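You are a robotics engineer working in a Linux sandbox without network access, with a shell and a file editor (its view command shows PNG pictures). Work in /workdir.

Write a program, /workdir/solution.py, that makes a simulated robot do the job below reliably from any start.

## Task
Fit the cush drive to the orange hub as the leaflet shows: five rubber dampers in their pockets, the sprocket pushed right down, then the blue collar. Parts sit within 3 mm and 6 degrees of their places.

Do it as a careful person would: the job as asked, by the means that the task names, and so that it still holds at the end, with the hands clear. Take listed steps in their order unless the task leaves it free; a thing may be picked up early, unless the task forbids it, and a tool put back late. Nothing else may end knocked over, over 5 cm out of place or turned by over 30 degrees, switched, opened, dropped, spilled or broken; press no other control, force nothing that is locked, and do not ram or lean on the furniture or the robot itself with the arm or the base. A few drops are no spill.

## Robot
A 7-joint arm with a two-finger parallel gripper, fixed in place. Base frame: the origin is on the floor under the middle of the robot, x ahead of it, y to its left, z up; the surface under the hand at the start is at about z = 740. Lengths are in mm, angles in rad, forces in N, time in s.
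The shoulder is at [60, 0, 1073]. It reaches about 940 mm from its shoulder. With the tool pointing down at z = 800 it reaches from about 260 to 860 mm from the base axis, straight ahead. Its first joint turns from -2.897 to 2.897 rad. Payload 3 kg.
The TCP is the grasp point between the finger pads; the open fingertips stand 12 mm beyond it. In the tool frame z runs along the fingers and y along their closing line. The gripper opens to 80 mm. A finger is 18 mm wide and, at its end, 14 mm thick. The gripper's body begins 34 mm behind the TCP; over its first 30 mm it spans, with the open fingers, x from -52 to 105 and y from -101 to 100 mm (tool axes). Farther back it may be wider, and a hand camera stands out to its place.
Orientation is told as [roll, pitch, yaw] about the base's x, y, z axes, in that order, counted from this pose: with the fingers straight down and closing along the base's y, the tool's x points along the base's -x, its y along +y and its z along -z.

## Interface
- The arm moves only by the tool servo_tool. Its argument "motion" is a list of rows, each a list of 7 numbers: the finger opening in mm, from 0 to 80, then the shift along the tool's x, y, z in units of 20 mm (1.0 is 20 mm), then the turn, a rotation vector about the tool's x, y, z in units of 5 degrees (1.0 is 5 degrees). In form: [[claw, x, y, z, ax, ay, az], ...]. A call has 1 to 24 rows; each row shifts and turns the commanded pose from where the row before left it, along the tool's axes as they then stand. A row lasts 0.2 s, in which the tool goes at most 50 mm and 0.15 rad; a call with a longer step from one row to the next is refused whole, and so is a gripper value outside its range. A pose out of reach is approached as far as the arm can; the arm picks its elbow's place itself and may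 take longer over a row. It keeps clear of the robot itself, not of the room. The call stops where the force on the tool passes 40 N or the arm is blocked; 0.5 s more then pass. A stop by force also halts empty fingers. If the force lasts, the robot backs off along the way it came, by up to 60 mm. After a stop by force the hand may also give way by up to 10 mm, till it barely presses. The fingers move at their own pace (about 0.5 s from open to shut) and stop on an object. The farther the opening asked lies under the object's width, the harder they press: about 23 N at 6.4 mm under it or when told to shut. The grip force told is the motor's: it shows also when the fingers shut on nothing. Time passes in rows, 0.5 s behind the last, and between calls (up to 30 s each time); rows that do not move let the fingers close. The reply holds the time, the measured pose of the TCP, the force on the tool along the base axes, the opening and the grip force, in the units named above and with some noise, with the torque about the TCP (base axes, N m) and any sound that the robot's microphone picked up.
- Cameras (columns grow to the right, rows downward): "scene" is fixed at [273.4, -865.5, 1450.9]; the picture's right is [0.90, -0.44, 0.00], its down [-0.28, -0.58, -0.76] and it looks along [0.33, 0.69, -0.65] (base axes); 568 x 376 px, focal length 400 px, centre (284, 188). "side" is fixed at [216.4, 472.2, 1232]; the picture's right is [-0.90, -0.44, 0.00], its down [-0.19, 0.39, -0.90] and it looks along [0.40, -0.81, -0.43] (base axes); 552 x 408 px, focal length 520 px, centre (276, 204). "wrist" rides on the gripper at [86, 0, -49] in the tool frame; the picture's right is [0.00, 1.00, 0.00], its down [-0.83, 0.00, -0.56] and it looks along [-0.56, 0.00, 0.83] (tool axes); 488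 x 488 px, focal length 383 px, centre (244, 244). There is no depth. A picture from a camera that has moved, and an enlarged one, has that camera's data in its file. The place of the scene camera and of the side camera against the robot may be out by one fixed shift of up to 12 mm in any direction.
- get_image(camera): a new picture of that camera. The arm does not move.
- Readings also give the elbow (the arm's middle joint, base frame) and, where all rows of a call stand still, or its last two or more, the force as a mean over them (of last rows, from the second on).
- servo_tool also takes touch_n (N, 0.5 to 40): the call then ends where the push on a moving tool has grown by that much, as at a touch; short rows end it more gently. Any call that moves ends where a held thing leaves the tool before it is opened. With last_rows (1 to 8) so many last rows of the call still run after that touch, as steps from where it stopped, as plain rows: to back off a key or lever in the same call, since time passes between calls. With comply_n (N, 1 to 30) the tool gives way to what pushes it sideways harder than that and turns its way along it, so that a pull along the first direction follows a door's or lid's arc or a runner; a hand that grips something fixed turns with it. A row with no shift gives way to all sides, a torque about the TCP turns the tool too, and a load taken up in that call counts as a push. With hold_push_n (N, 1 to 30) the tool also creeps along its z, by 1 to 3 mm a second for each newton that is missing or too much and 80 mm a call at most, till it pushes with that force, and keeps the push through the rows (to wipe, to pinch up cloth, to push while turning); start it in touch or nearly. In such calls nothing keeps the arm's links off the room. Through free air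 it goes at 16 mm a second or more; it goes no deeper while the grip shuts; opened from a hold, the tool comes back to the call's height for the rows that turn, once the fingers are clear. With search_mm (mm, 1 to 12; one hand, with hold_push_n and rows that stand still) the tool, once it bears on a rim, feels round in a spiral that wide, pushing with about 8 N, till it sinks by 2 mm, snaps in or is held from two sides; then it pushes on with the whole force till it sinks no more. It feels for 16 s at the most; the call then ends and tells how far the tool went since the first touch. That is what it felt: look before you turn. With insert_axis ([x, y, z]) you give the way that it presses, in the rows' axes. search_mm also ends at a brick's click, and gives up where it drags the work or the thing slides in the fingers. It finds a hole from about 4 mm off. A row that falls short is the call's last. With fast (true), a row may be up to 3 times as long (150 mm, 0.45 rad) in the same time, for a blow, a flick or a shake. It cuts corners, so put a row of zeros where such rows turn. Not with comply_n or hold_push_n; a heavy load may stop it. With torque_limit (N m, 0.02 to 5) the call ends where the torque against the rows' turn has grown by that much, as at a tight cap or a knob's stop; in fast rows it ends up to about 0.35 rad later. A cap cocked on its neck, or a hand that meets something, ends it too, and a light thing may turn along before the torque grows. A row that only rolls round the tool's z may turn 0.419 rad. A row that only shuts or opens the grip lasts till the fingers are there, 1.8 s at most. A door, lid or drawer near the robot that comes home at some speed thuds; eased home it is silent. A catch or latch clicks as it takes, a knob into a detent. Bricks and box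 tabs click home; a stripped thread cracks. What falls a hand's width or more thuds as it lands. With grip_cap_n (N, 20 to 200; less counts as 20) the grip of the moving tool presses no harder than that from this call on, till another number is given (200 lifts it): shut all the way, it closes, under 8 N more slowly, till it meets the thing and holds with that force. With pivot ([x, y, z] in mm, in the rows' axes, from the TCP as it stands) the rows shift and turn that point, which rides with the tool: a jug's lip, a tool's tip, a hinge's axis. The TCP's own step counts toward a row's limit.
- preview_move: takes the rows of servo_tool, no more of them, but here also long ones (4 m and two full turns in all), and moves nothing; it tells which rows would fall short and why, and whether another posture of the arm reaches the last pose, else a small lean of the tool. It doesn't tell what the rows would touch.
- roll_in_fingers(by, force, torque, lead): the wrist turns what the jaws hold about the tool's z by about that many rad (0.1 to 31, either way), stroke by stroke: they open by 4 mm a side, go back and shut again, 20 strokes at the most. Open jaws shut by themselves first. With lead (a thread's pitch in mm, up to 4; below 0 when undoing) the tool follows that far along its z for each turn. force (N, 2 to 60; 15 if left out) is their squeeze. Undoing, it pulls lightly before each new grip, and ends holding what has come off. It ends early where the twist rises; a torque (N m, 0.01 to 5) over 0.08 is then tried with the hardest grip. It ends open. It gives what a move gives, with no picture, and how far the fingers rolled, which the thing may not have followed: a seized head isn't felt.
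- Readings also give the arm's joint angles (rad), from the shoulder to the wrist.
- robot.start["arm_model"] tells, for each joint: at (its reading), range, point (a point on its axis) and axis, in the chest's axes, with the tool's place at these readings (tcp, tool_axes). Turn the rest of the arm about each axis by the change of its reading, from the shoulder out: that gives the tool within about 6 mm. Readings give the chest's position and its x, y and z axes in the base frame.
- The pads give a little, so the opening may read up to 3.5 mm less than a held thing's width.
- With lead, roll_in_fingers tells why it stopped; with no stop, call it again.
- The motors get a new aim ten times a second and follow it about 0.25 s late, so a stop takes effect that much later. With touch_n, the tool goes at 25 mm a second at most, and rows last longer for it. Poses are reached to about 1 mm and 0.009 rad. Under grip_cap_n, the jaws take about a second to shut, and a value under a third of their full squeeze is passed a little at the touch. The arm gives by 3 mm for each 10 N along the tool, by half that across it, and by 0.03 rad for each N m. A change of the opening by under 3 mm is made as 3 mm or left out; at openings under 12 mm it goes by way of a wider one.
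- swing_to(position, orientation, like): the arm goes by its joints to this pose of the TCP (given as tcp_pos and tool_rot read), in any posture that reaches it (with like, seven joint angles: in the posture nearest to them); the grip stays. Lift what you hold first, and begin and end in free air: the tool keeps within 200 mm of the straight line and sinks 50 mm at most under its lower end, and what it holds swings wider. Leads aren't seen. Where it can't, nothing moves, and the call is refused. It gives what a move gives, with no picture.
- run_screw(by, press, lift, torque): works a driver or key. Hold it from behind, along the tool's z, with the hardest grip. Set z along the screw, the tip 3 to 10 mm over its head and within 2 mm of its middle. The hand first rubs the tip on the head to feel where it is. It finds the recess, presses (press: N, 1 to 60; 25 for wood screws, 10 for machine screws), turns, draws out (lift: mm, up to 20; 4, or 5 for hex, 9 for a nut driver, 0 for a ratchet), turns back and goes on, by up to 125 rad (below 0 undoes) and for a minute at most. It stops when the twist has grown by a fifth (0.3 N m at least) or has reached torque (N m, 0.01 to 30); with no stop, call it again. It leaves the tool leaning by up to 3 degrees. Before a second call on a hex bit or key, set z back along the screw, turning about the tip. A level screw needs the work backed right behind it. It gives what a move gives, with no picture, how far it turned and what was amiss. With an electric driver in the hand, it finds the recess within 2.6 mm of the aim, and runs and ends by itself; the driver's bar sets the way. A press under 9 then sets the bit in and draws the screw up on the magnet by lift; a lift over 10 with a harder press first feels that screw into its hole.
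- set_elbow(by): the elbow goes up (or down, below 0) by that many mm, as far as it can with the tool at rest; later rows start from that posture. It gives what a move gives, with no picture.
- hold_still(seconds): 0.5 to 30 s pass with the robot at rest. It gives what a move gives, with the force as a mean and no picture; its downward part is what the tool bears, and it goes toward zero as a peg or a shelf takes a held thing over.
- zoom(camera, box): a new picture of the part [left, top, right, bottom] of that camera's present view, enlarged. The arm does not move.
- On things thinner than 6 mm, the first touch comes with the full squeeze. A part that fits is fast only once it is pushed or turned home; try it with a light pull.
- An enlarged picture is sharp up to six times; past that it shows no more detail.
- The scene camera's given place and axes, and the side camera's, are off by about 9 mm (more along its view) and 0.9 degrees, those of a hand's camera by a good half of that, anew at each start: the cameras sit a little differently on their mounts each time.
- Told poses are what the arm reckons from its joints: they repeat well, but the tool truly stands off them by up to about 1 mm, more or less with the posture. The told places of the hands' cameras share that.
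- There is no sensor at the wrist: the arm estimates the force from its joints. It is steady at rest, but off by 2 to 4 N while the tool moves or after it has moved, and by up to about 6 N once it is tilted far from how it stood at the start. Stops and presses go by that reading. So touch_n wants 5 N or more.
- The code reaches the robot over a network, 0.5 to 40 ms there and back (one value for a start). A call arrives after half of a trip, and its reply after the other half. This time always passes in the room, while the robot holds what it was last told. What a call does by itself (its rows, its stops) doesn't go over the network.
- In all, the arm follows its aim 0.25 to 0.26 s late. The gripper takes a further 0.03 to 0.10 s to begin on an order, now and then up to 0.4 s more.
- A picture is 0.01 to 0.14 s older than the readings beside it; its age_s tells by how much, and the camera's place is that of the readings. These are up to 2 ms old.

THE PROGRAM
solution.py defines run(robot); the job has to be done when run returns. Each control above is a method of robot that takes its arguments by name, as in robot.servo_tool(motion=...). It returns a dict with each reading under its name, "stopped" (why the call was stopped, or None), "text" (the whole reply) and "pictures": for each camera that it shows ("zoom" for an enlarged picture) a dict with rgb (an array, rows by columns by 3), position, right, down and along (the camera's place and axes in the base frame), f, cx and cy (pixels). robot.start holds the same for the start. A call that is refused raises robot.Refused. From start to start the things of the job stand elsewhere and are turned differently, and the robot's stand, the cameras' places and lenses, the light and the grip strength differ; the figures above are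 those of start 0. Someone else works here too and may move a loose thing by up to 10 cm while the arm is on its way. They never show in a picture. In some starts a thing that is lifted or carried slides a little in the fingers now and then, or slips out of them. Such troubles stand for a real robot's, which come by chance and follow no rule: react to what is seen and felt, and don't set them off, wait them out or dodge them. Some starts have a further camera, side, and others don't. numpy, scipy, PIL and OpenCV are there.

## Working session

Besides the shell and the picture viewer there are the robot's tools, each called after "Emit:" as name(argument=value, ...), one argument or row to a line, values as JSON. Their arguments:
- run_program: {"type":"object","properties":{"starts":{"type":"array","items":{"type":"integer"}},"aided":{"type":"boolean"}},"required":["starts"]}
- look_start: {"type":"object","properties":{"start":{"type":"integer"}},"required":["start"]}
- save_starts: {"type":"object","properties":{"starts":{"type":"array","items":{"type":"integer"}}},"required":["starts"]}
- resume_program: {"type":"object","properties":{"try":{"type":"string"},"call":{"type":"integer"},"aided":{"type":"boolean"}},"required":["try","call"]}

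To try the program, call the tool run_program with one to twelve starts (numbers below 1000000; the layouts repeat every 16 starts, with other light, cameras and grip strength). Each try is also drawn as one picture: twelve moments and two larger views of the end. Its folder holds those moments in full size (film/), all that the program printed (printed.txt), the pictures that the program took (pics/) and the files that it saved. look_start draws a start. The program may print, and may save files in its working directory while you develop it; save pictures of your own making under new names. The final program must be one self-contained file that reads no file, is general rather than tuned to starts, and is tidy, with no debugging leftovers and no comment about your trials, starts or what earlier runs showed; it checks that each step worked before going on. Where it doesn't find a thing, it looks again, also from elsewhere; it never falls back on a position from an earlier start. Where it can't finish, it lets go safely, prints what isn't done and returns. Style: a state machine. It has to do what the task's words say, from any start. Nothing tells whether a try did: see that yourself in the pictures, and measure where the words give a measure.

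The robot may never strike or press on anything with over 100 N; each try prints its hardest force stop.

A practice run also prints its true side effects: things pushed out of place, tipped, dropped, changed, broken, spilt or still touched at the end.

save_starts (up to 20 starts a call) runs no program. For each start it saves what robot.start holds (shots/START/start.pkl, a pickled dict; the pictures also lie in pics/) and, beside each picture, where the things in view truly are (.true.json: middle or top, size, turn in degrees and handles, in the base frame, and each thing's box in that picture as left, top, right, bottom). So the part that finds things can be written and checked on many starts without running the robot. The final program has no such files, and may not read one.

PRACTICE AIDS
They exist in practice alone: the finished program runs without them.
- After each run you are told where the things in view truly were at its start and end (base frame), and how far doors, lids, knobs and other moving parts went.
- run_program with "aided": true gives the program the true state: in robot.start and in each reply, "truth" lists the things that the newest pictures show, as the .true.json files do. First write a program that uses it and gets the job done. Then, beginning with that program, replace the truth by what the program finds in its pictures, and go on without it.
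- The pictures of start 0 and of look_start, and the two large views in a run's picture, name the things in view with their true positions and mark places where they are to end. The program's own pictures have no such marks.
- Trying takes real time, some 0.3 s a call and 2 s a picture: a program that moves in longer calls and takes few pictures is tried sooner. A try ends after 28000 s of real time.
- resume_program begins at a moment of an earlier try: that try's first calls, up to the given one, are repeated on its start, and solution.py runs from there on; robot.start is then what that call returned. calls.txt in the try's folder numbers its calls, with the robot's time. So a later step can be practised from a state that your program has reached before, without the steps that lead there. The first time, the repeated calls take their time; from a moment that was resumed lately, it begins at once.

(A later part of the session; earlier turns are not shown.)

```bash
cd /workdir && cat src/b_vision.py
```

```text
# -------------------------------------------------------------------- vision

FAR = 1e4


class View:
    """A picture with its camera. A body is a pair of a frame and a solid."""

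    def __init__(self, picture, tool=None, opening=None):
        self.rgb = cv2.GaussianBlur(picture["rgb"].astype(np.float32), (0, 0), 0.7)
        self.size = np.array(self.rgb.shape[1::-1])
        self.focal, self.centre = picture["f"], np.array([picture["cx"], picture["cy"]]) - 0.5
        axes = np.stack([picture["right"], picture["down"], picture["along"]], 1)
        self.camera = pose(picture["position"])
        self.camera[:3, :3] = Rotation.from_matrix(axes).as_matrix()
        self.tool, self.opening = tool, opening
        self.fingers = [] if tool is None else [(tool, solid) for solid in fingers(opening)]

    @property
    def eye(self):
        return self.camera[:3, 3]

    def local(self, points):
        return (points - self.eye) @ self.camera[:3, :3]

    def pixels(self, local):
        return self.centre + self.focal * local[..., :2] / np.maximum(local[..., 2:], 1.0)

    def project(self, points):
        return self.pixels(self.local(points))

    def at_level(self, points, z):
        """Where the sight lines through the points cross that level."""
        rays = points - self.eye
        return self.eye + rays * (z - self.eye[2]) / np.minimum(rays[..., 2:], -1e-6)

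    def point(self, pixel, z):
        ray = np.append((np.asarray(pixel) - self.centre) / self.focal, 1)
        return self.at_level(placed(self.camera, ray), z)

    def sample(self, image, points, order=1):
        """The image's values at these points of the room; zero outside the picture."""
        pixels = self.project(points)
        return map_coordinates(image.astype(np.float32), [pixels[..., 1], pixels[..., 0]], order=order)

    def plan(self, image, middle, cells, cell):
        """The image as seen from above, on a level square of cells to each side of middle."""
        steps = np.arange(-cells, cells + 1) * cell
        x, y = np.meshgrid(steps, steps)
        return self.sample(image, np.stack([x, y, 0 * x], -1) + middle)

    def cover(self, bodies, grow=0):
        """The mask of the pixels that the bodies fill."""
        mask = np.zeros(self.rgb.shape[:2], np.uint8)
        for frame, solid in bodies:
            corners = self.local(placed(frame, solid.corners))
            front, back = corners[corners[:, 2] >= 10], corners[corners[:, 2] < 10]
            if len(front):
                share = (front[:, None, 2:] - 10) / (front[:, None, 2:] - back[:, 2:])
                cut = (front[:, None] + share * (back - front[:, None])).reshape(-1, 3)
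                hull = cv2.convexHull(np.round(self.pixels(np.vstack([front, cut]))).astype(np.int32))
                cv2.fillConvexPoly(mask, hull, 1)
        return cv2.dilate(mask, np.ones((2 * grow + 1,) * 2, np.uint8)) > 0

    def outside(self, bodies, points, grow):
        if not bodies:
            return np.ones(len(points), bool)
        return self.sample(self.cover(bodies, grow), points) < 0.5

    def clear(self, bodies=(), grow=3):
        """The mask of the pixels that neither the fingers nor these bodies fill."""
        mask = ~self.cover(self.fingers + list(bodies), grow)
        mask[:3] = mask[-3:] = mask[:, :3] = mask[:, -3:] = False
        return mask

    def depth(self, bodies):
        """How far each pixel sees till it meets one of the bodies."""
        depth = np.full(self.rgb.shape[:2], FAR)
        for frame, solid in bodies:
            rows, columns = np.nonzero(self.cover([(frame, solid)]))
            camera = inv(frame) @ self.camera
            rays = np.c_[(np.c_[columns, rows] - self.centre) / self.focal, np.ones(len(rows))]
            closing = -rays @ (solid.planes[:, :3] @ camera[:3, :3]).T
            entry = np.where(closing > 0, solid.planes @ camera[:, 3] / np.maximum(closing, 1e-9), 0).max(1)
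            depth[rows, columns] = np.minimum(depth[rows, columns], entry)
        return depth

    def shows(self, depth, points):
        return self.sample(depth, points, order=0) > self.local(points)[..., 2] - 3

    @cached_property
    def colours(self):
        """Masks of the colours that matter, balanced on the wood of the bench."""
        red, green, blue = np.moveaxis(np.log(self.rgb + 8), -1, 0)
        warm, yellow, light = red - green, green - blue, self.rgb.mean(2)
        woody = (abs(warm - 0.22) < 0.14) & (abs(yellow - 0.4) < 0.18) & (light > 60)
        if woody.mean() > 0.05:
            warm = warm + 0.22 - np.median(warm[woody])
            yellow = yellow + 0.38 - np.median(yellow[woody])
        light = light / (np.median(light[woody]) if woody.mean() > 0.05 else 120)
        gold = (yellow - 1.8 * warm > 0.2) & (yellow > 0.33)
        bluish = warm + yellow < -0.17
        return {"wood": (abs(warm - 0.25) < 0.12) & (abs(yellow - 0.43) < 0.17) & ~gold & (light > 0.4),
                "orange": (warm > 0.4) & (yellow > 0.55) & (warm < yellow) & (light > 0.35),
                "gold": gold,
                "blue": bluish,
                "dark": ~bluish & (((yellow < 0.24) & (light < 0.72)) | ((yellow < 0.34) & (light < 0.36))),
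                "grey": ~bluish & (yellow < 0.22) & (warm < 0.22),
                "white": ~bluish & (yellow < 0.22) & (warm < 0.17) & (light > 0.95)}

    @cached_property
    def bench_top(self):
        """The mask of the pixels that lie within the wood's outline."""
        wood = cv2.morphologyEx(self.colours["wood"].astype(np.uint8), cv2.MORPH_OPEN, np.ones((9, 9)))
        if wood.any():
            cv2.fillConvexPoly(wood, cv2.convexHull(cv2.findNonZero(wood)), 1)
        return wood > 0

    def edge_profiles(self, frame, edges, window):
        """Pixels, outward normals, offsets along them and the contrast found at each offset."""
        pixels = self.project(placed(frame, edges.points))
        along = unit(self.project(placed(frame, edges.points + 0.1 * edges.tangents)) - pixels)
        out = self.project(placed(frame, edges.points + 0.1 * edges.outward)) - pixels
        normals = along[:, ::-1] * (1, -1)
        normals *= np.sign((normals * out).sum(1))[:, None]
        offsets = np.arange(-window - 1, window + 1.1, 0.5)
        lines = pixels[:, None] + offsets[:, None] * normals[:, None]
        colour = sum(cv2.remap(self.rgb, (lines + step * along[:, None]).astype(np.float32), None,
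                               cv2.INTER_LINEAR, borderMode=cv2.BORDER_REPLICATE)
                     for step in (-1.5, 0, 1.5)) / 3
        change = colour[:, 2:] - colour[:, :-2]
        contrast = np.where(edges.cues.any(1)[:, None], (change * edges.cues[:, None]).sum(2),
                            abs(change @ BRIGHTER))
        return pixels, normals, offsets[1:-1], contrast

    def match_edges(self, frame, edges, window):
        """The model points that have an edge within the window, its pixels and its normals."""
        pixels, normals, offsets, contrast = self.edge_profiles(frame, edges, window)
        peak = (contrast[:, 1:-1] >= contrast[:, :-2]) & (contrast[:, 1:-1] > contrast[:, 2:])
        merit = peak * np.minimum(contrast[:, 1:-1], 12) * (1 - 0.4 * abs(offsets[1:-1]) / window)
        best, row = merit.argmax(1) + 1, np.arange(len(pixels))
        before, at, after = (contrast[row, best + k] for k in (-1, 0, 1))
        offset = offsets[best] + 0.25 * (before - after) / np.minimum(before - 2 * at + after, -1e-6)
        found = (merit.max(1) > 0) & (at > 2)
        return edges.points[found], (pixels + offset[:, None] * normals)[found], normals[found]

    def misfit(self, frame, matches):
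        points, pixels, normals = matches
        return ((self.project(placed(frame, points)) - pixels) * normals).sum(1)


def solve(misfit, spread, start):
    """Robust least squares on misfits in pixels; each unknown is expected within its spread of zero."""
    values, prior = start, 1 / np.square(spread)
    for _ in range(5):
        errors = misfit(values)
        slopes = np.stack([misfit(values + 1e-5 * step) - errors for step in np.eye(len(values))], 1) / 1e-5
        weights = 1 / (1 + (errors / max(0.5, 2 * np.median(abs(errors)))) ** 2)
        values = values - np.linalg.solve(slopes.T @ (slopes * weights[:, None]) + np.diag(prior),
                                          slopes.T @ (weights * errors) + prior * values)
    return values


@dataclass
class Fit:
    frame: np.ndarray
    support: float = 0.0
    visible: float = 0.0
    matches: dict = None


def refine(depths, shape, start, spread, windows):
    """Moves a shape from start till its edges lie on the pictures'; depths tells how far each view sees.

    support is the share of the unhidden edges that do, visible the share that is unhidden.
    """
    def misfit(twist):
        frame = nudged(start, twist, shape.middle)
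        return np.concatenate([view.misfit(frame, match) for view, match in matches.items()])

    twist, fit = np.zeros(6), Fit(start)
    for window in windows:
        matches, shown = {}, []
        for view, depth in depths.items():
            edges = shape.edges(view, fit.frame)
            free = view.shows(depth, placed(fit.frame, edges.points))
            shown.extend(free)
            if free.sum() > 15:
                matches[view] = view.match_edges(fit.frame, edges.only(free), window)
        if sum(len(match[0]) for match in matches.values()) < 12:
            return Fit(start)
        twist = solve(misfit, spread, twist)
        tolerance = max(0.8, *(0.27 * view.focal / norm(start[:3, 3] - view.eye) for view in matches))
        support = (abs(misfit(twist)) < tolerance).sum() / sum(shown)
        fit = Fit(nudged(start, twist, shape.middle), support, np.mean(shown), matches)
    return fit


def blobs(mask, least):
    count, labels, stats, centres = cv2.connectedComponentsWithStats(mask.astype(np.uint8))
    return [(labels == k, centres[k]) for k in range(1, count) if stats[k, cv2.CC_STAT_AREA] >= least]


def wheel_spots(view, wheel, level, clear=True):
    """Places at that level where a grey disc lies in a rim of the wheel's colour, the likeliest first."""
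    colour, grey = view.colours[wheel.colour] & clear, view.colours["grey"]
    found = []
    for _, pixel in blobs(cv2.morphologyEx(colour.astype(np.uint8), cv2.MORPH_CLOSE, np.ones((5, 5))), 60):
        steps = np.arange(-96, 97, 4.0)
        spots = view.point(pixel, level) + np.array([(x, y, 0) for x in steps for y in steps])
        near_side = wheel.rim[wheel.rim[:, :2] @ (view.eye - spots.mean(0))[:2] > 0]
        score = (view.sample(colour, spots[:, None] + near_side).mean(1)
                 * view.sample(grey, spots[:, None] + circle(wheel.grey_radius - 7)).mean(1))
        found.append((score.max(), spots[score.argmax()]))
    return [spot for score, spot in sorted(found, key=lambda item: -item[0]) if score > 0.4]


def fit_wheel(view, wheel, near, tilt=0.01):
    """The hub or the upturned sprocket in a close view, from a rough place and no idea of its heading."""
    cells, beyond = 110, np.hypot(*np.mgrid[-72:73, -72:73]) - wheel.grey_radius
    rim, top = abs(beyond - 1.9) < 1.5, abs(beyond + 3.4) < 2.5
    score = cv2.matchTemplate(view.plan(view.rgb @ wheel.cue, near, cells, 1.0),
                              (rim / rim.sum() - top / top.sum()).astype(np.float32), cv2.TM_CCORR)
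    middle = near + np.append(np.array(cv2.minMaxLoc(score)[3]) - (cells - 72), 0)
    yaws = np.arange(72) * SECTOR / 72
    contrast = [np.minimum(view.edge_profiles(pose(middle, yaw), wheel.spokes, 0.5)[3].max(1), 15).mean()
                for yaw in yaws]
    start = pose(middle, yaws[np.argmax(contrast)])
    return refine({view: FAR * view.clear()}, wheel, start, (5, 5, 8, tilt, tilt, 0.05), (4, 3, 2, 2))


def stencil(view, shape, frame, middle, cells):
    """The plan around middle that this shape's colour would fill."""
    image = np.zeros((2 * cells + 1,) * 2, np.uint8)
    for solids, value in ((shape.coloured, 1), (shape.uncoloured, 0)):
        for solid in solids:
            corners = (view.at_level(placed(frame, solid.corners), middle[2]) - middle)[:, :2]
            hull = cv2.convexHull(np.round(8 * (corners / shape.cell + cells)).astype(np.int32))
            cv2.fillConvexPoly(image, hull, value, shift=3)
    return image


def best_stencil(view, shape, evidence, middle, frames):
    """Slides each of the frames about middle; gives the best score and the frame that has it."""
    size = int((norm(part_skin(shape) - shape.middle, axis=1).max() + 14) / shape.cell)
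    plan = view.plan(evidence, middle, 2 * size, shape.cell)
    best = (-np.inf, None)
    for frame in frames:
        inside = stencil(view, shape, frame, middle, size)
        around = cv2.dilate(inside, np.ones((7, 7), np.uint8)) - inside
        score = cv2.matchTemplate(plan, (inside - 1.0 * around).astype(np.float32), cv2.TM_CCORR)
        _, top, _, cell = cv2.minMaxLoc(score / max(1, inside.sum() + around.sum()))
        if top > best[0]:
            best = (top, shifted(frame, np.append((np.array(cell) - size) * shape.cell, 0)))
    return best


def find_parts(view, shape, level, clear):
    """The parts of this shape that stand at that level in the clear part of the view."""
    colour = view.colours[shape.colour] & clear
    left, parts = cv2.morphologyEx(colour.astype(np.uint8), cv2.MORPH_OPEN, np.ones((2, 2))) > 0, []
    queue = blobs(left, 25)
    while queue:
        blob, pixel = queue.pop()
        middle = view.point(pixel, level + shape.middle[2])
        distance = norm(middle - view.eye)
        if distance > 850 or view.bench_top[blob].mean() < 0.5:
            continue
        foot = np.append(middle[:2], level)
        share = blob.sum() / max(1, view.cover([(pose(foot), solid) for solid in shape.coloured]).sum())
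        if not 0.25 < share < 4:
            continue
        evidence = np.where(blob, 1.0, np.where(clear & ~colour, -1.0, 0.0))
        score, frame = best_stencil(view, shape, evidence, middle, [pose(foot, yaw) for yaw in shape.yaws])
        if score < 0.35:
            continue
        reach = max(3, round(3 * view.focal / distance))
        spread = (4, 4, 1, 0.005, 0.005, 0.15 if len(shape.yaws) > 1 else 1e-4)
        fit = refine({view: FAR * clear}, shape, frame, spread, (reach, reach / 2 + 1, 2, 2))
        if fit.support > 0.6 and fit.visible > 0.5:
            parts.append(Part(shape, fit.frame, distance, fit.support))
            queue += blobs(blob & ~view.cover(parts[-1].bodies, 2), 25)
    return parts


def colour_share(view, part, clear):
    """How much of the part's place in the picture has its colour; nan where that place is mostly hidden."""
    solids = part.shape.coloured
    corners = placed(part.frame, np.vstack([solid.corners for solid in solids]))
    place = view.cover([(part.frame, solid) for solid in solids]) & clear
    place &= ~view.cover([(part.frame, solid) for solid in part.shape.uncoloured])
    if view.sample(clear, corners).mean() < 0.5 or place.sum() < 20:
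        return np.nan
    return view.colours[part.shape.colour][place].mean()


def upside_down(view, frame, evidence):
    """Whether the background, seen through a damper's slot, puts the web at the slot's other end."""
    lobes = view.cover([(frame, lobe) for lobe in DAMPER.solids[:2]], 3)
    web, other = (view.cover([(way, DAMPER.solids[2])]) & ~lobes for way in (frame, turned_over(DAMPER, frame)))
    return evidence[other].sum() - evidence[web].sum() > 0.4 * (web ^ other).sum() + 40


def fit_held(view, shape, grip, hold, clear):
    """The part between the fingers, which squeeze it, and in which it may have slid or swung from its hold."""
    squeeze = np.eye(4)
    squeeze[:3, :3] -= np.outer(grip.axis, grip.axis) * shape.softness * (1 - view.opening / grip.width)
    spread, windows = (3, 3, 3, 0.1, 0.1, 0.1 if len(shape.yaws) > 1 else 1e-4), (12, 6, 3, 2, 2)
    evidence = np.where(view.colours[shape.colour], 1.0, -1.0) * clear

    def overlap(frame):
        place = view.cover([(frame, solid) for solid in shape.coloured])
        return evidence[place & ~view.cover([(frame, solid) for solid in shape.uncoloured[:1]])].sum()

    depths = {view: FAR * clear}
    fit = max((refine(depths, shape, view.tool @ hold @ squeeze, spread, windows[skip:]) for skip in (0, 2)),
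              key=lambda fit: fit.support)
    if fit.support < 0.85:
        slips = itertools.product(range(-8, 9, 4), range(-4, 13, 4), np.arange(-0.6, 0.61, 0.15))
        starts = [view.tool @ pose((x, 0, z), pitch=swing) @ hold @ squeeze for x, z, swing in slips]
        fits = [refine(depths, shape, start, spread, windows) for start in sorted(starts, key=overlap)[-4:]]
        fit = max([fit] + fits, key=lambda fit: fit.support)
    if shape is DAMPER and fit.support > 0.6 and upside_down(view, fit.frame, evidence):
        fit = refine(depths, shape, turned_over(shape, fit.frame), spread, windows)
    return Fit(fit.frame @ inv(squeeze), fit.support, fit.visible)


def distinct(turns, scores, count):
    """The indices of the best turns that differ from each other, also when turned over."""
    chosen, left = [], np.argsort(-scores)
    while len(left) and len(chosen) < count:
        chosen.append(left[0])
        cosines = (turns[left] * turns[left[0]]).sum(1)
        left = left[cosines[:, 0] + abs(cosines[:, 1] + cosines[:, 2]) < 1 + 2 * np.cos(0.4)]
    return chosen


def likely_poses(shape, spots, evidence, level, rng):
    """A random search about the best of the spots for poses that fill the most evidence.

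    evidence gives, for each view, how much points of the room look like the part (from -1 to 1).
    """
    dots = shape.dots - shape.middle
    size = norm(dots, axis=1).max()

    def random_turns(count, spread):
        return Rotation.from_rotvec(rng.normal(0, spread, (count, 3))).as_matrix()

    def scores(turns, middles):
        clouds, total = dots @ np.swapaxes(turns, -1, -2) + middles[..., None, :], 0
        for view, rate in evidence.items():
            facing = (unit(view.eye - middles)[..., None, :] @ turns)[..., 0, :] @ shape.normals.T
            total += np.maximum(facing, 0) * rate(clouds)
        return np.where(clouds[..., 2] > level - 2, total, -len(evidence)).mean(-1)

    ball = (random_turns(80, 2) @ rng.choice(dots, 80)[..., None])[..., 0]
    hits = sum(np.maximum(rate(spots[:, None] + ball), 0).mean(1) / norm(spots - view.eye, axis=1) ** 2
               for view, rate in evidence.items())
    core = spots[(hits >= 0.8 * hits.max()) & (norm(spots - spots[hits.argmax()], axis=1) < 1.3 * size)]
    turns = random_turns(4000, 2)
    middles = np.tile(core.mean(0), (len(turns), 1))
    for count, strides in ((60, (1, 1, 0.8, 0.6, 0.5)), (24, (0.4, 0.3, 0.2, 0.15, 0.1))):
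        best = distinct(turns, scores(turns, middles), count)
        turns, middles = turns[best], middles[best]
        for stride in strides:
            wobbles = random_turns(30 * len(best), 0.15 * stride).reshape(30, -1, 3, 3)
            rivals = (np.concatenate([[turns], wobbles @ turns]),
                      np.concatenate([[middles], rng.normal(middles, size * stride / 7, (30, len(best), 3))]))
            winners = scores(*rivals).argmax(0)
            turns, middles = (rival[winners, np.arange(len(best))] for rival in rivals)
    return [np.block([[turns[k], (middles[k] - turns[k] @ shape.middle)[:, None]], [np.eye(4)[3]]])
            for k in distinct(turns, scores(turns, middles), 16)]


def fit_fallen(views, guess, level, bodies, look_alikes):
    """The pose of a part that lies any way up near the guess, or None: in all views it is on its colour and edges."""
    shape = guess.shape
    depths = {view: view.depth(bodies) * view.clear() for view in views}
    free = {view: depth * ~view.cover(look_alikes, 1) for view, depth in depths.items()}

    def evidence(view):
        colour = view.colours[shape.colour]
        image = 1.0 * (colour & ~view.cover(look_alikes, 2)) - ~(colour | view.colours["dark"])
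        return lambda points: view.sample(image, points, order=0) * view.shows(depths[view], points)

    def refined(frames, windows):
        fits = [refine(free, shape, frame, (4, 4, 4, 0.15, 0.15, 0.15), windows) for frame in frames]
        return sorted(fits, key=lambda fit: -fit.support * min(fit.visible, 0.4))

    rates, rng = {view: evidence(view) for view in views}, np.random.default_rng(0)
    for reach in (42, 63, 91):
        steps = np.arange(-reach, reach + 1, 7)
        spots = np.array(list(itertools.product(steps, steps, range(9, 190, 7)))) + np.append(guess.middle[:2], level)
        starts = [turned_over(shape, start) if start[:3, 2] @ guess.frame[:3, 2] < 0 else start
                  for start in likely_poses(shape, spots, rates, level, rng)]
        fit = refined([fit.frame for fit in refined(starts, (8, 6, 4))[:4]], (6, 4, 3, 2, 2))[0]
        if fit.support > 0.6 and fit.visible > 0.15:
            return fit.frame
    return None


def find_leaflet(views, hub, level):
    """The leaflet's foot is a long white edge against the wood."""
    cell, cells, half = 4.0, 150, 58
    middle = np.append(hub[:2, 3], level)
    wood, paper = (np.mean([view.plan(view.colours[name] & view.clear(), middle, cells, cell)
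                            for view in views], 0) for name in ("wood", "white"))
    evidence = ((paper - wood) / np.maximum(paper + wood, 0.1)).astype(np.float32)
    y, x = np.mgrid[-half:half + 1, -half:half + 1] * cell
    outward, best = heading(hub[:3, 3]), (0.45, None)
    for yaw in outward + np.arange(-1.3, 1.3, 0.03):
        ahead, across = x * np.cos(yaw) + y * np.sin(yaw), abs(y * np.cos(yaw) - x * np.sin(yaw))
        sheet = (ahead > 0) & (ahead < 12) & (across < 210)
        bench = (ahead > -12) & (ahead < 12) & (across < 228) & ~sheet
        kernel = 0.5 * (sheet / sheet.sum() - bench / bench.sum())
        _, top, _, spot = cv2.minMaxLoc(cv2.matchTemplate(evidence, kernel.astype(np.float32), cv2.TM_CCORR))
        if top > best[0]:
            best = (top, pose(middle + np.append((np.array(spot) - (cells - half)) * cell, 0), yaw))
    return best[1]


def find_plate(views, hub, level):
    """The plate's sides follow one of the hub's ribs."""
    frames = [pose(np.append(hub[:2, 3], level), heading(hub[:3, 0]) + k * SECTOR) for k in range(5)]
    corners = np.array([(x, y, 12) for x in (-76, -58, 58, 76) for y in (-76, -58, 58, 76)])
    return max(frames, key=lambda frame: sum(view.sample(view.colours["blue"], placed(frame, corners)).sum()
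                                             for view in views))


def calibrate(views, fits):
    """The hub's pose and the camera's mount that agree best with all the views."""
    first = pose(fits[0].frame[:3, 3], heading(fits[0].frame[:3, 0]))
    matches = []
    for view, fit in zip(views, fits):
        points, pixels, normals = fit.matches[view]
        ribs = np.round(wrapped(heading(fit.frame[:3, 0]) - heading(first[:3, 0])) / SECTOR)
        matches.append((placed(pose(yaw=ribs * SECTOR), points), pixels, normals))

    def unpack(values):
        return nudged(first, np.r_[values[:3], 0, 0, values[3]]), nudged(CAMERA_MOUNT, values[4:10])

    def misfit(values):
        hub, mount = unpack(values)
        errors = []
        for view, match, play in zip(views, matches, values[10:].reshape(-1, 3)):
            view.camera = shifted(view.tool @ mount, play)
            errors.append(view.misfit(hub, match))
        return np.concatenate(errors)

    spread = np.r_[[20] * 3, 0.1, [5] * 3, [0.012] * 3, [0.25] * 3 * len(views)]
    values = solve(misfit, spread, solve(misfit, spread, np.zeros(len(spread))))
    return *unpack(values), np.median(abs(misfit(values))) + abs(values[10:]).max()
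```

```bash
cd /workdir && cat src/c_arm.py src/d_bench.py
```

```text
# ----------------------------------------------------------------------- arm

SHOULDER = np.array([60.0, 0.0, 1073.0])
UPPER_ARM, FOREARM, FOREARM_KINK = 326.6, 392.8, 0.2117
HAND_LENGTH, WRIST_OFFSET = 207.0, 88.0
TWIST_MIDDLE, TWIST_SPAN = 0.785, 2.862
ROWS_PER_CALL = 24


class Blocked(Exception):
    """The arm was stopped on its way, or has no clear way."""


class Dropped(Exception):
    """The part is no longer between the fingers."""


def azimuth_of(point):
    return heading(point - SHOULDER)


def radius_of(point):
    return norm((point - SHOULDER)[:2])


def around_shoulder(azimuth, radius, z):
    return circle(radius, z, [azimuth], SHOULDER)[0]


def posture(tool):
    """The arm's stretch, its wrist's downward bend and sideways swing, and the hand's twist, with the elbow up."""
    along = tool[:3, 2]
    flange = tool[:3, 3] - HAND_LENGTH * along - SHOULDER
    across = outward = unit(np.cross(along, np.cross(UP, flange)))
    for _ in range(3):
        wrist = flange - WRIST_OFFSET * across
        stretch = norm(wrist)
        cosine = (stretch ** 2 + FOREARM ** 2 - UPPER_ARM ** 2) / (2 * stretch * FOREARM)
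        dip = np.arccos(np.clip(cosine, -1, 1)) + FOREARM_KINK - np.arcsin(wrist[2] / stretch)
        forearm = np.append(np.cos(dip) * unit(wrist[:2]), -np.sin(dip))
        bend = np.arcsin(forearm @ outward)
        sideways = forearm - (forearm @ along) * along - np.sin(bend) * outward
        across = unit(sideways + max(np.sin(bend), 0.3) * outward)
    twist = np.arctan2(-across @ tool[:3, 1], -across @ tool[:3, 0])
    return stretch, bend, np.arccos(min(1, across @ outward)), TWIST_MIDDLE + wrapped(twist - TWIST_MIDDLE)


def effort(tool):
    """Zero where the arm holds this pose with ease, infinite where it cannot."""
    stretch, bend, swing, twist = posture(tool)
    if not 290 < stretch < 708 or bend < -0.3 or (bend < 0.2 and swing > 0.7):
        return np.inf
    strains = [(stretch - 670) / 25, (0.5 - bend) / 0.15, (swing - 0.8) / 0.2,
               (abs(twist - TWIST_MIDDLE) - TWIST_SPAN + 0.15) / 0.2]
    return np.square(np.maximum(strains, 0)).sum()


def station_of(tool, twist=None):
    """Azimuth, radius, height, yaw past the azimuth, pitch and roll; the yaw runs on with the hand's twist."""
    roll, pitch, yaw = Rotation.from_matrix((tool @ FINGERS_DOWN)[:3, :3]).as_euler("xyz")
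    azimuth, twist = azimuth_of(tool[:3, 3]), posture(tool)[3] if twist is None else twist
    return np.array([azimuth, radius_of(tool[:3, 3]), tool[2, 3],
                     twist + wrapped(yaw - azimuth - twist), pitch, roll])


def tool_at(station):
    return pose(around_shoulder(*station[:3]), station[0] + station[3], *station[4:]) @ FINGERS_DOWN


def sweep(stations, step):
    """Tool poses through the stations, no more than step apart."""
    poses = []
    for start, end in zip(stations, stations[1:]):
        change = end - start
        way = norm([change[0] * max(start[1], end[1]), *change[1:3]])
        turn = max(abs(change[0] + change[3]), abs(change[3])) + norm(change[4:])
        count = int(np.ceil(max(way / step, turn / min(0.14, 0.004 * step)) - 1e-6))
        poses += [tool_at(start + change * (k + 1) / count) for k in range(count)]
    return poses


class Arm:
    """Moves the tool to poses, and keeps track of its aim and of what it holds."""

    def __init__(self, robot):
        self.robot, self.reading = robot, robot.start
        self.aim = self.tool
        self.claw = 80.0
        self.mount = CAMERA_MOUNT
        self.held_width = None

    @property
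    def tool(self):
        return pose(self.reading["tcp_pos"], *self.reading["tool_rot"][::-1]) @ FINGERS_DOWN

    @property
    def opening(self):
        return self.reading["opening"]

    @property
    def station(self):
        return station_of(self.aim, -self.reading["joint angles"][6])

    def follow(self, poses, **options):
        """Runs through the poses; tells whether it got to the last."""
        for first in range(0, len(poses), ROWS_PER_CALL):
            chunk = poses[first:first + ROWS_PER_CALL]
            steps = [inv(start) @ end for start, end in zip([self.aim] + chunk, chunk)]
            rows = [np.r_[self.claw, step[:3, 3] / 20, twist_between(np.eye(4), step)[3:] / np.radians(5)]
                    for step in steps]
            self.reading = self.robot.servo_tool(motion=np.array(rows).tolist(), **options)
            error = twist_between(chunk[-1], self.tool)
            reached = not self.reading["stopped"] and alike(chunk[-1], self.tool, 8, 0.08)
            on_aim = reached and alike(chunk[-1], self.tool, 1.8, 0.02)
            self.aim = nudged(chunk[-1], 0.3 * error) if on_aim else self.tool
            if self.held_width and self.opening < self.held_width - 9:
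                self.held_width = None
                raise Dropped
            if not reached:
                return False
        return True

    def line(self, target, step=20.0, **options):
        """Goes straight to the target; tells whether it got there."""
        twist = twist_between(self.aim, target)
        count = int(max(norm(twist[:3]) / step, norm(twist[3:]) / 0.08)) + 1
        return self.follow([nudged(self.aim, twist * (k + 1) / count) for k in range(count)], **options)

    def move(self, target, step=20.0):
        if not self.line(target, step):
            raise Blocked

    def rise(self, height, step=20.0):
        self.move(raised(self.aim, height), step)

    def raise_elbow(self):
        """Turning the hand far swings the elbow out; this brings it back over the line to the wrist."""
        elbow = np.array(self.reading["elbow"]) - SHOULDER
        flange = placed(self.tool, (0, 0, -HAND_LENGTH)) - SHOULDER
        twist = self.reading["joint angles"][6] + TWIST_MIDDLE
        if abs(elbow @ unit(np.cross(UP, flange))) > 70 and abs(twist) < TWIST_SPAN - 0.3:
            self.reading = self.robot.set_elbow(by=150)

    @property
    def wound_up(self):
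        return abs(self.reading["joint angles"][2]) > 1.5

    def unwind(self):
        """Swings the arm back to the posture that it started in; the tool must be high above everything."""
        like = [self.station[0], *self.robot.start["joint angles"][1:]]
        self.reading = self.robot.swing_to(position=self.reading["tcp_pos"], orientation=self.reading["tool_rot"],
                                           like=[float(angle) for angle in like])
        self.aim = self.tool

    def set_claw(self, opening):
        self.held_width = None
        if opening != self.claw:
            self.claw = opening
            self.follow([self.aim])

    def take_hold(self, width):
        """Shuts the fingers; tells whether something of that width is between them."""
        self.set_claw(0)
        if width - 7 < self.opening < width + 2.5:
            self.held_width = width
        return self.held_width is not None

    def push(self, force, direction, seconds):
        axis = self.aim[:3, :3].T @ direction
        self.follow([self.aim] * round(seconds / 0.2), hold_push_n=force, insert_axis=axis.tolist())
        self.aim = pressed = self.tool
        self.line(shifted(pressed, -15 * direction), 10)
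        return pressed

    def look(self):
        self.reading = self.robot.hold_still(seconds=0.5)
        view = View(self.robot.get_image(camera="wrist")["pictures"]["wrist"], self.tool, self.opening)
        view.camera = self.tool @ self.mount
        return view

    def fixed_views(self):
        cameras = [name for name in self.robot.start["pictures"] if name != "wrist"]
        return [View(self.robot.get_image(camera=name)["pictures"][name]) for name in cameras]

    def viewpoint(self, point, yaw, distance, lean=0.0, side=0.0):
        """The tool pose that puts the point that far before the camera, and that far to its side."""
        tool = hand_pose((0, 0, 0), yaw, lean)
        return shifted(tool, point - placed(tool @ self.mount, (side, 0, distance)))


# --------------------------------------------------------------------- bench

ROUGH_BENCH_LEVEL = 740.0
HOVER = 70.0
DETOUR_COST = 8.0
GATE = Hub.axle_height + 14
ROLL_STEP, ROLL_PAST_UPRIGHT = np.radians((6, 108))
LEANS = np.radians(np.arange(-50, 36, 5))
# Turns of the hand off a grip's line, about the upright and about the level: the part follows as it is squeezed.
SKEWS = ((0, 0), (0.25, 0), (-0.25, 0), (0, 0.2), (0, -0.2))


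@dataclass
class Plan:
    """Take the part with the tool there; it then goes to a seat (direct), or aside for a better grip."""
    part: Part
    grip: Grip
    tool: np.ndarray
    way_out: np.ndarray
    hold: np.ndarray
    direct: bool

    def backed(self, distance):
        return shifted(self.tool, distance * self.way_out)


@dataclass
class Rest:
    """A way to put a held part down: which way is down for the tool, and the regrips still needed after it."""
    cost: float
    down: np.ndarray
    regrips: int


def cheapest(ratings):
    """A rating yields costs that add up, and then returns its choice; gives the cheapest choice, or None."""
    heap = [(0.0, k, rating) for k, rating in enumerate(ratings)]
    while heap:
        total, k, rating = heapq.heappop(heap)
        try:
            total += next(rating)
        except StopIteration as end:
            return end.value
        if total < np.inf:
            heapq.heappush(heap, (total, k, rating))
    return None


def in_range(part):
    return 290 < radius_of(part.middle) < 1000


def required(condition):
    return 0.0 if condition else np.inf


def best_rest(shape, hold, opening):
    """The best rest for a part held like this, or None. Let go a little askew, it tips onto the nearest face."""
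    corners, along, best = placed(hold, part_skin(shape)), np.array([0, 0, 1]), None
    for (face, regrips), askew in itertools.product(shape.rests, (0, 0.15, 0.3, 0.45)):
        down, cost = hold[:3, :3] @ face, 40 * regrips + 20 * askew
        if down[2] > 0 and (best is None or cost < best.cost):
            down = unit(down + np.tan(askew) * unit(along - down[2] * down))
            lowest = (corners @ down).max()
            if (HAND_CORNERS @ down).max() < lowest - 6 and (fingertips(opening) @ down).max() < lowest + 4:
                best = Rest(cost, down, regrips)
    return best


class Bench:
    """What is known of the things on the bench, and the ways between them."""

    def __init__(self):
        self.hub = self.plate = self.leaflet = None
        self.loose, self.fitted, self.surveys = [], [], []
        self.failed_grips, self.detour_cost = [], DETOUR_COST

    @property
    def level(self):
        return ROUGH_BENCH_LEVEL if self.hub is None else self.hub[2, 3] - HUB.height

    def missing(self, shape):
        return shape.count - sum(part.shape is shape for part in self.fitted)

    def unseen(self, shape):
        return sum(part.shape is shape for part in self.loose) < self.missing(shape)

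    def due(self, shape):
        """The loose parts of this shape; if some lie on the hub, only those."""
        parts = [part for part in self.loose if part.shape is shape]
        return [part for part in parts if part.middle[2] > self.hub[2, 3] - HUB.pocket_depth] or parts

    def free_seats(self, shape):
        taken = [part.frame[:3, 3] for part in self.fitted if part.shape is shape]
        return [seat for seat in shape.seats(self.hub) if all(norm(seat[:3, 3] - spot) > 20 for spot in taken)]

    def fixed_bodies(self):
        fixtures = ((self.hub, HUB.body + [HUB.axle]), (self.plate, PLATE), (self.leaflet, [LEAFLET]))
        bodies = [(frame, solid) for frame, solids in fixtures if frame is not None for solid in solids]
        return bodies + bodies_of(self.fitted)

    def bodies(self):
        return self.fixed_bodies() + bodies_of(self.loose)

    def look_alikes(self, shape):
        """The known bodies that may show the colour of this shape."""
        solids = {DAMPER: DAMPER.solids + [HUB.axle, SPROCKET.boss], SPROCKET: [], COLLAR: PLATE}[shape]
        return [(frame, solid) for frame, solid in self.bodies() if solid is LEAFLET or solid in solids]

    def clearance(self, tools, skin, limit=12.0, bodies=None):
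        """The least gap, up to limit, between the skin at these tool poses and anything else."""
        points = np.vstack([placed(tool, skin) for tool in tools])
        low, high = points.min(0) - limit, points.max(0) + limit
        gap = min(limit, points[:, 2].min() - self.level)
        for frame, solid in self.bodies() if bodies is None else bodies:
            corners = placed(frame, solid.corners)
            if (corners.max(0) > low).all() and (corners.min(0) < high).all():
                gap = min(gap, solid.distance(placed(inv(frame), points), limit))
        return gap

    def note(self, view):
        """Brings the list of loose parts up to date with a picture, and gives those found in it."""
        fallen = [part for part in self.loose if part.examined]
        clear, before = view.clear(self.fixed_bodies() + bodies_of(fallen)), self.loose
        self.loose = [part for part in fallen if not colour_share(view, part, view.clear()) < 0.3]
        for shape in (shape for shape in (DAMPER, SPROCKET, COLLAR) if self.missing(shape)):
            found = [part for part in find_parts(view, shape, self.level, clear) if in_range(part)]
            for part in (part for part in before if part.shape is shape and part not in fallen):
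                again = [other for other in found if norm(other.middle - part.middle) < 30]
                if again and again[0].seen_from > 1.5 * part.seen_from and colour_share(view, part, clear) > 0.85:
                    found.remove(again[0])
                elif again or colour_share(view, part, clear) < 0.4:
                    continue
                self.loose.append(part)
            self.loose += found
        return [part for part in self.loose if part not in before]

    def strays(self, view, shape):
        """Guesses of parts, where patches of this shape's colour belong to nothing known; the largest first."""
        on_hub = view.cover([(self.hub, HUB.body[0])] + bodies_of(self.fitted))
        colour = view.colours[shape.colour] & view.clear(self.look_alikes(shape)) & (view.bench_top | on_hub)
        found = []
        for blob, pixel in blobs(cv2.morphologyEx(colour.astype(np.uint8), cv2.MORPH_OPEN, np.ones((4, 4))), 40):
            level = self.level + HUB.height * (on_hub[blob].mean() > 0.5)
            guess = Part(shape, pose(view.point(pixel, level + shape.middle[2]) - shape.middle))
            share = blob.sum() / max(1, view.cover(guess.bodies).sum())
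            if 0.15 < share < 2.5 and norm(guess.middle - view.eye) < 600 and in_range(guess):
                found.append((share, guess))
        guesses = [guess for _, guess in sorted(found, key=lambda item: -item[0])]
        if shape is SPROCKET:
            spots = wheel_spots(view, UPTURNED, self.level + UPTURNED.height, colour)
            guesses = [Part(UPTURNED, pose(spot)) for spot in spots] + guesses
        return guesses

    def route(self, start, target, skin, step, bodies=None):
        """Poses from the station start to the target: up, across as low as is clear, and down.

        Where reach demands it, the way across is tucked in toward the arm, or made with the hand upright.
        """
        end = station_of(target)
        if effort(target) == np.inf or self.clearance([target], skin) < 0:
            return None
        for lift, tuck, upright in sorted(itertools.product(range(0, 330, 30), (0, 60, 160), (0, 50)), key=sum):
            top, outmost = min(start[2], end[2]) + lift, max(start[1], end[1]) - tuck
            stations = [start, start.copy(), start.copy(), end.copy(), end.copy(), end]
            for station in stations[1:5]:
                station[2] = max(station[2], top)
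            for station in stations[2:4]:
                station[1] = min(station[1], outmost)
                station[4:] *= not upright
            across = sweep(stations[1:5], 30)
            if all(effort(tool) < np.inf and self.clearance([tool], skin, 12, bodies) >= 12 for tool in across):
                return sweep(stations, step)
        return None

    def gate_over(self, seat):
        return self.hub[2, 3] + GATE - seat[2, 3]

    def rate_seat(self, station, shape, seat, hold, opening):
        """The hand must reach the seat, and have room to bring the part in far enough to let it go."""
        tool = seat @ inv(hold)
        cost = max(effort(raised(tool, 10)), effort(raised(tool, self.gate_over(seat))))
        cost += 0.1 * abs(station_of(tool)[3] - station[3])
        yield cost
        way = [raised(tool, shape.fitting.release + up) for up in (-1, 30)]
        yield required(self.clearance(way, HAND_SKIN) > 4 and self.clearance(way, hand_skin(opening)) > 0)
        return cost, seat

    def best_seat(self, station, shape, hold, opening):
        ratings = (self.rate_seat(station, shape, seat, hold, opening) for seat in self.free_seats(shape))
        return cheapest(ratings) or (np.inf, None)

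    def rate_grip(self, station, part, grip, axis, lean, skew):
        shape, upright = part.shape, part.frame[:3, 2]
        own_lean = np.arctan2(upright[1] * axis[0] - upright[0] * axis[1], upright[2]) if upright[2] > 0.45 else 0
        yield ((lean - own_lean - shape.lean) / 0.25) ** 2 + 30 * norm(skew) + 0.3 * (not grip.fits)
        point, yaw, roll = placed(part.frame, grip.point), heading(axis) - np.pi / 2, np.arcsin(axis[2])
        tool = hand_pose(point, yaw + skew[0], lean, roll + skew[1])
        lift = max(0, self.level + 2.5 - placed(tool, fingertips(grip.opening))[:, 2].min())
        tool, hold = raised(tool, lift), inv(raised(hand_pose(point, yaw, lean, roll), lift)) @ part.frame
        yield effort(tool) + required(lift < 8)
        change = station_of(tool) - station
        yield 0.25 * abs(change[3]) + 0.3 * (abs(change[3]) > 0.1) + 0.002 * norm([change[0] * station[1], change[1]])
        yield 20 * sum(alike(tool, other, 15, 0.2) for other in self.failed_grips)
        seat_cost = np.inf
        if grip.fits and not any(skew) and (shape is not DAMPER or hold[0, 0] > 0.92):
            seat_cost = self.best_seat(station + change, shape, hold, grip.opening)[0]
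        direct = seat_cost < np.inf
        if direct:
            yield min(seat_cost, DETOUR_COST)
        else:
            yield self.detour_cost
            rest = best_rest(shape, hold, grip.opening)
            yield rest.cost if rest else np.inf
        ways_out = (unit(UP - tool[2, 1] * tool[:3, 1]), -tool[:3, 2])
        cost, plan = cheapest(self.rate_way(station, Plan(part, grip, tool, way_out, hold, direct))
                              for way_out in ways_out) or (np.inf, None)
        yield cost
        return plan

    def rate_way(self, station, plan):
        """The way down to a grip, and out again with the part, costs more the tighter it is."""
        cost = effort(plan.backed(HOVER)) / 4
        yield cost + required(self.clearance([plan.tool], HAND_CORNERS) > 4)
        way = [plan.backed(back) for back in (0, 12, 25, 45, HOVER)]
        gap, wide = self.clearance(way, hand_skin(plan.grip.opening), 4.5), self.clearance(way, HAND_SKIN)
        others = self.fixed_bodies() + bodies_of(part for part in self.loose if part is not plan.part)
        rub = -self.clearance(way[2:], placed(plan.hold, part_skin(plan.part.shape)), 0, others)
        tightness = 0.5 * (4.5 - gap) + 0.25 * (12 - wide) + rub
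        yield tightness + required(gap > 1.8 and wide > 4)
        yield required(self.route(station, way[-1], hand_skin(80), 40) is not None)
        return cost + tightness, plan

    def plan(self, shape, station):
        """The cheapest way to take one of the parts whose turn it is, or None."""
        lines = [(part, grip, side * part.frame[:3, :3] @ grip.axis)
                 for part in self.due(shape) for grip in shape.grips for side in (1, -1)]
        return cheapest(self.rate_grip(station, part, grip, axis, lean, skew)
                        for part, grip, axis in lines if abs(axis[2]) < 0.7 for lean in LEANS for skew in SKEWS)

    def open_spots(self, near):
        """Places on the bare bench, with costs that favour room, easy reach and a short way from near."""
        for turn, radius in itertools.product(np.arange(-0.8, 0.81, 0.1), range(380, 731, 50)):
            spot = around_shoulder(azimuth_of(self.hub[:3, 3]) + turn, radius, self.level)
            if max(view.sample(view.colours["wood"], spot + circle(75)).mean() for view in self.surveys) > 0.75:
                room = min(solid.distance(placed(inv(frame), [spot + 10 * UP]), 150) for frame, solid in self.bodies())
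                yield (150 - room) / 15 + abs(radius - 580) / 100 + norm(spot - near) / 400, spot

    def rate_spot(self, station, shape, hold, opening, rest, cost, spot, yaw):
        """A part goes down turned to suit the next grip; one that must be turned further, side on to the arm."""
        yield cost + 3 * abs(np.cos(yaw)) * (rest.regrips > 0)
        pitch, roll = -np.arcsin(rest.down[0]), np.arctan2(-rest.down[1], rest.down[2])
        tool = pose(spot, azimuth_of(spot) + yaw, pitch, roll) @ FINGERS_DOWN
        skin = np.vstack([hand_skin(opening), placed(hold, part_skin(shape))])
        tool = raised(tool, self.level - placed(tool, skin)[:, 2].min())
        yield effort(tool)
        if shape is DAMPER and not rest.regrips:
            yield abs(wrapped(heading(-(tool @ hold)[:3, 0]) - azimuth_of(spot) + 0.25))
        way = [raised(tool, up) for up in (1, 30, 60)]
        yield required(self.clearance(way, HAND_SKIN) > 5 and self.clearance(way, skin) > 0.5)
        yield required(self.route(station, way[1], skin, 30) is not None)
        return tool

    def spot_aside(self, station, shape, hold, opening, rest):
        """The tool pose that puts the held part down in that rest, or None."""
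        return cheapest(self.rate_spot(station, shape, hold, opening, rest, cost, spot, yaw)
                        for cost, spot in self.open_spots(tool_at(station)[:3, 3]) for yaw in np.arange(-2, 3.6, 0.25))

    def rate_roll(self, station, frame, lean):
        """Held by the vane on its x axis, the upturned sprocket rolls over its far rim and falls the rest."""
        skin, frames = part_skin(UPTURNED), [frame]
        for _ in range(round(np.pi / ROLL_STEP)):
            lowest = skin[placed(frames[-1], skin)[:, 2].argmin()]
            rolled = nudged(frames[-1], np.r_[0, 0, 0, -ROLL_STEP * frame[:3, 1]], lowest)
            frames.append(raised(rolled, self.level + 0.5 - placed(rolled, skin)[:, 2].min()))
        tool = hand_pose(placed(frame, UPTURNED.grip.point), heading(frame[:3, 0]), lean)
        tools = [rolled @ inv(frame) @ tool for rolled in frames[:round(ROLL_PAST_UPRIGHT / ROLL_STEP) + 1]]
        way = [tool @ pose((0, 0, -HOVER)), *tools, tools[-1] @ pose((0, 0, -HOVER))]
        landing = circle(110, self.level, 24, frames[-1][:2, 3])
        on_top = np.max([view.sample(view.bench_top, landing) for view in self.surveys], 0).mean()
        yield max(map(effort, way)) + 40 * (1 - on_top) + ((radius_of(landing.mean(0)) - 600) / 120) ** 2
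        yield required(abs(np.diff([posture(tool)[3] for tool in way])).max() < 0.6)
        yield required(self.clearance(frames[1:], skin) > 0)
        yield required(self.clearance(way, hand_skin(UPTURNED.grip.opening)) > 3)
        bodies = self.bodies() + Part(UPTURNED, frame).bodies
        route = self.route(station, way[0], hand_skin(80), 40, bodies)
        yield required(route is not None)
        return route, tools

    def roll(self, station, frame):
        """The route to an upturned sprocket and the tool poses that roll it over, or None."""
        return cheapest(self.rate_roll(station, frame @ pose(yaw=k * SECTOR), lean)
                        for k in range(5) for lean in np.radians(np.arange(-66, -35, 6)))
```

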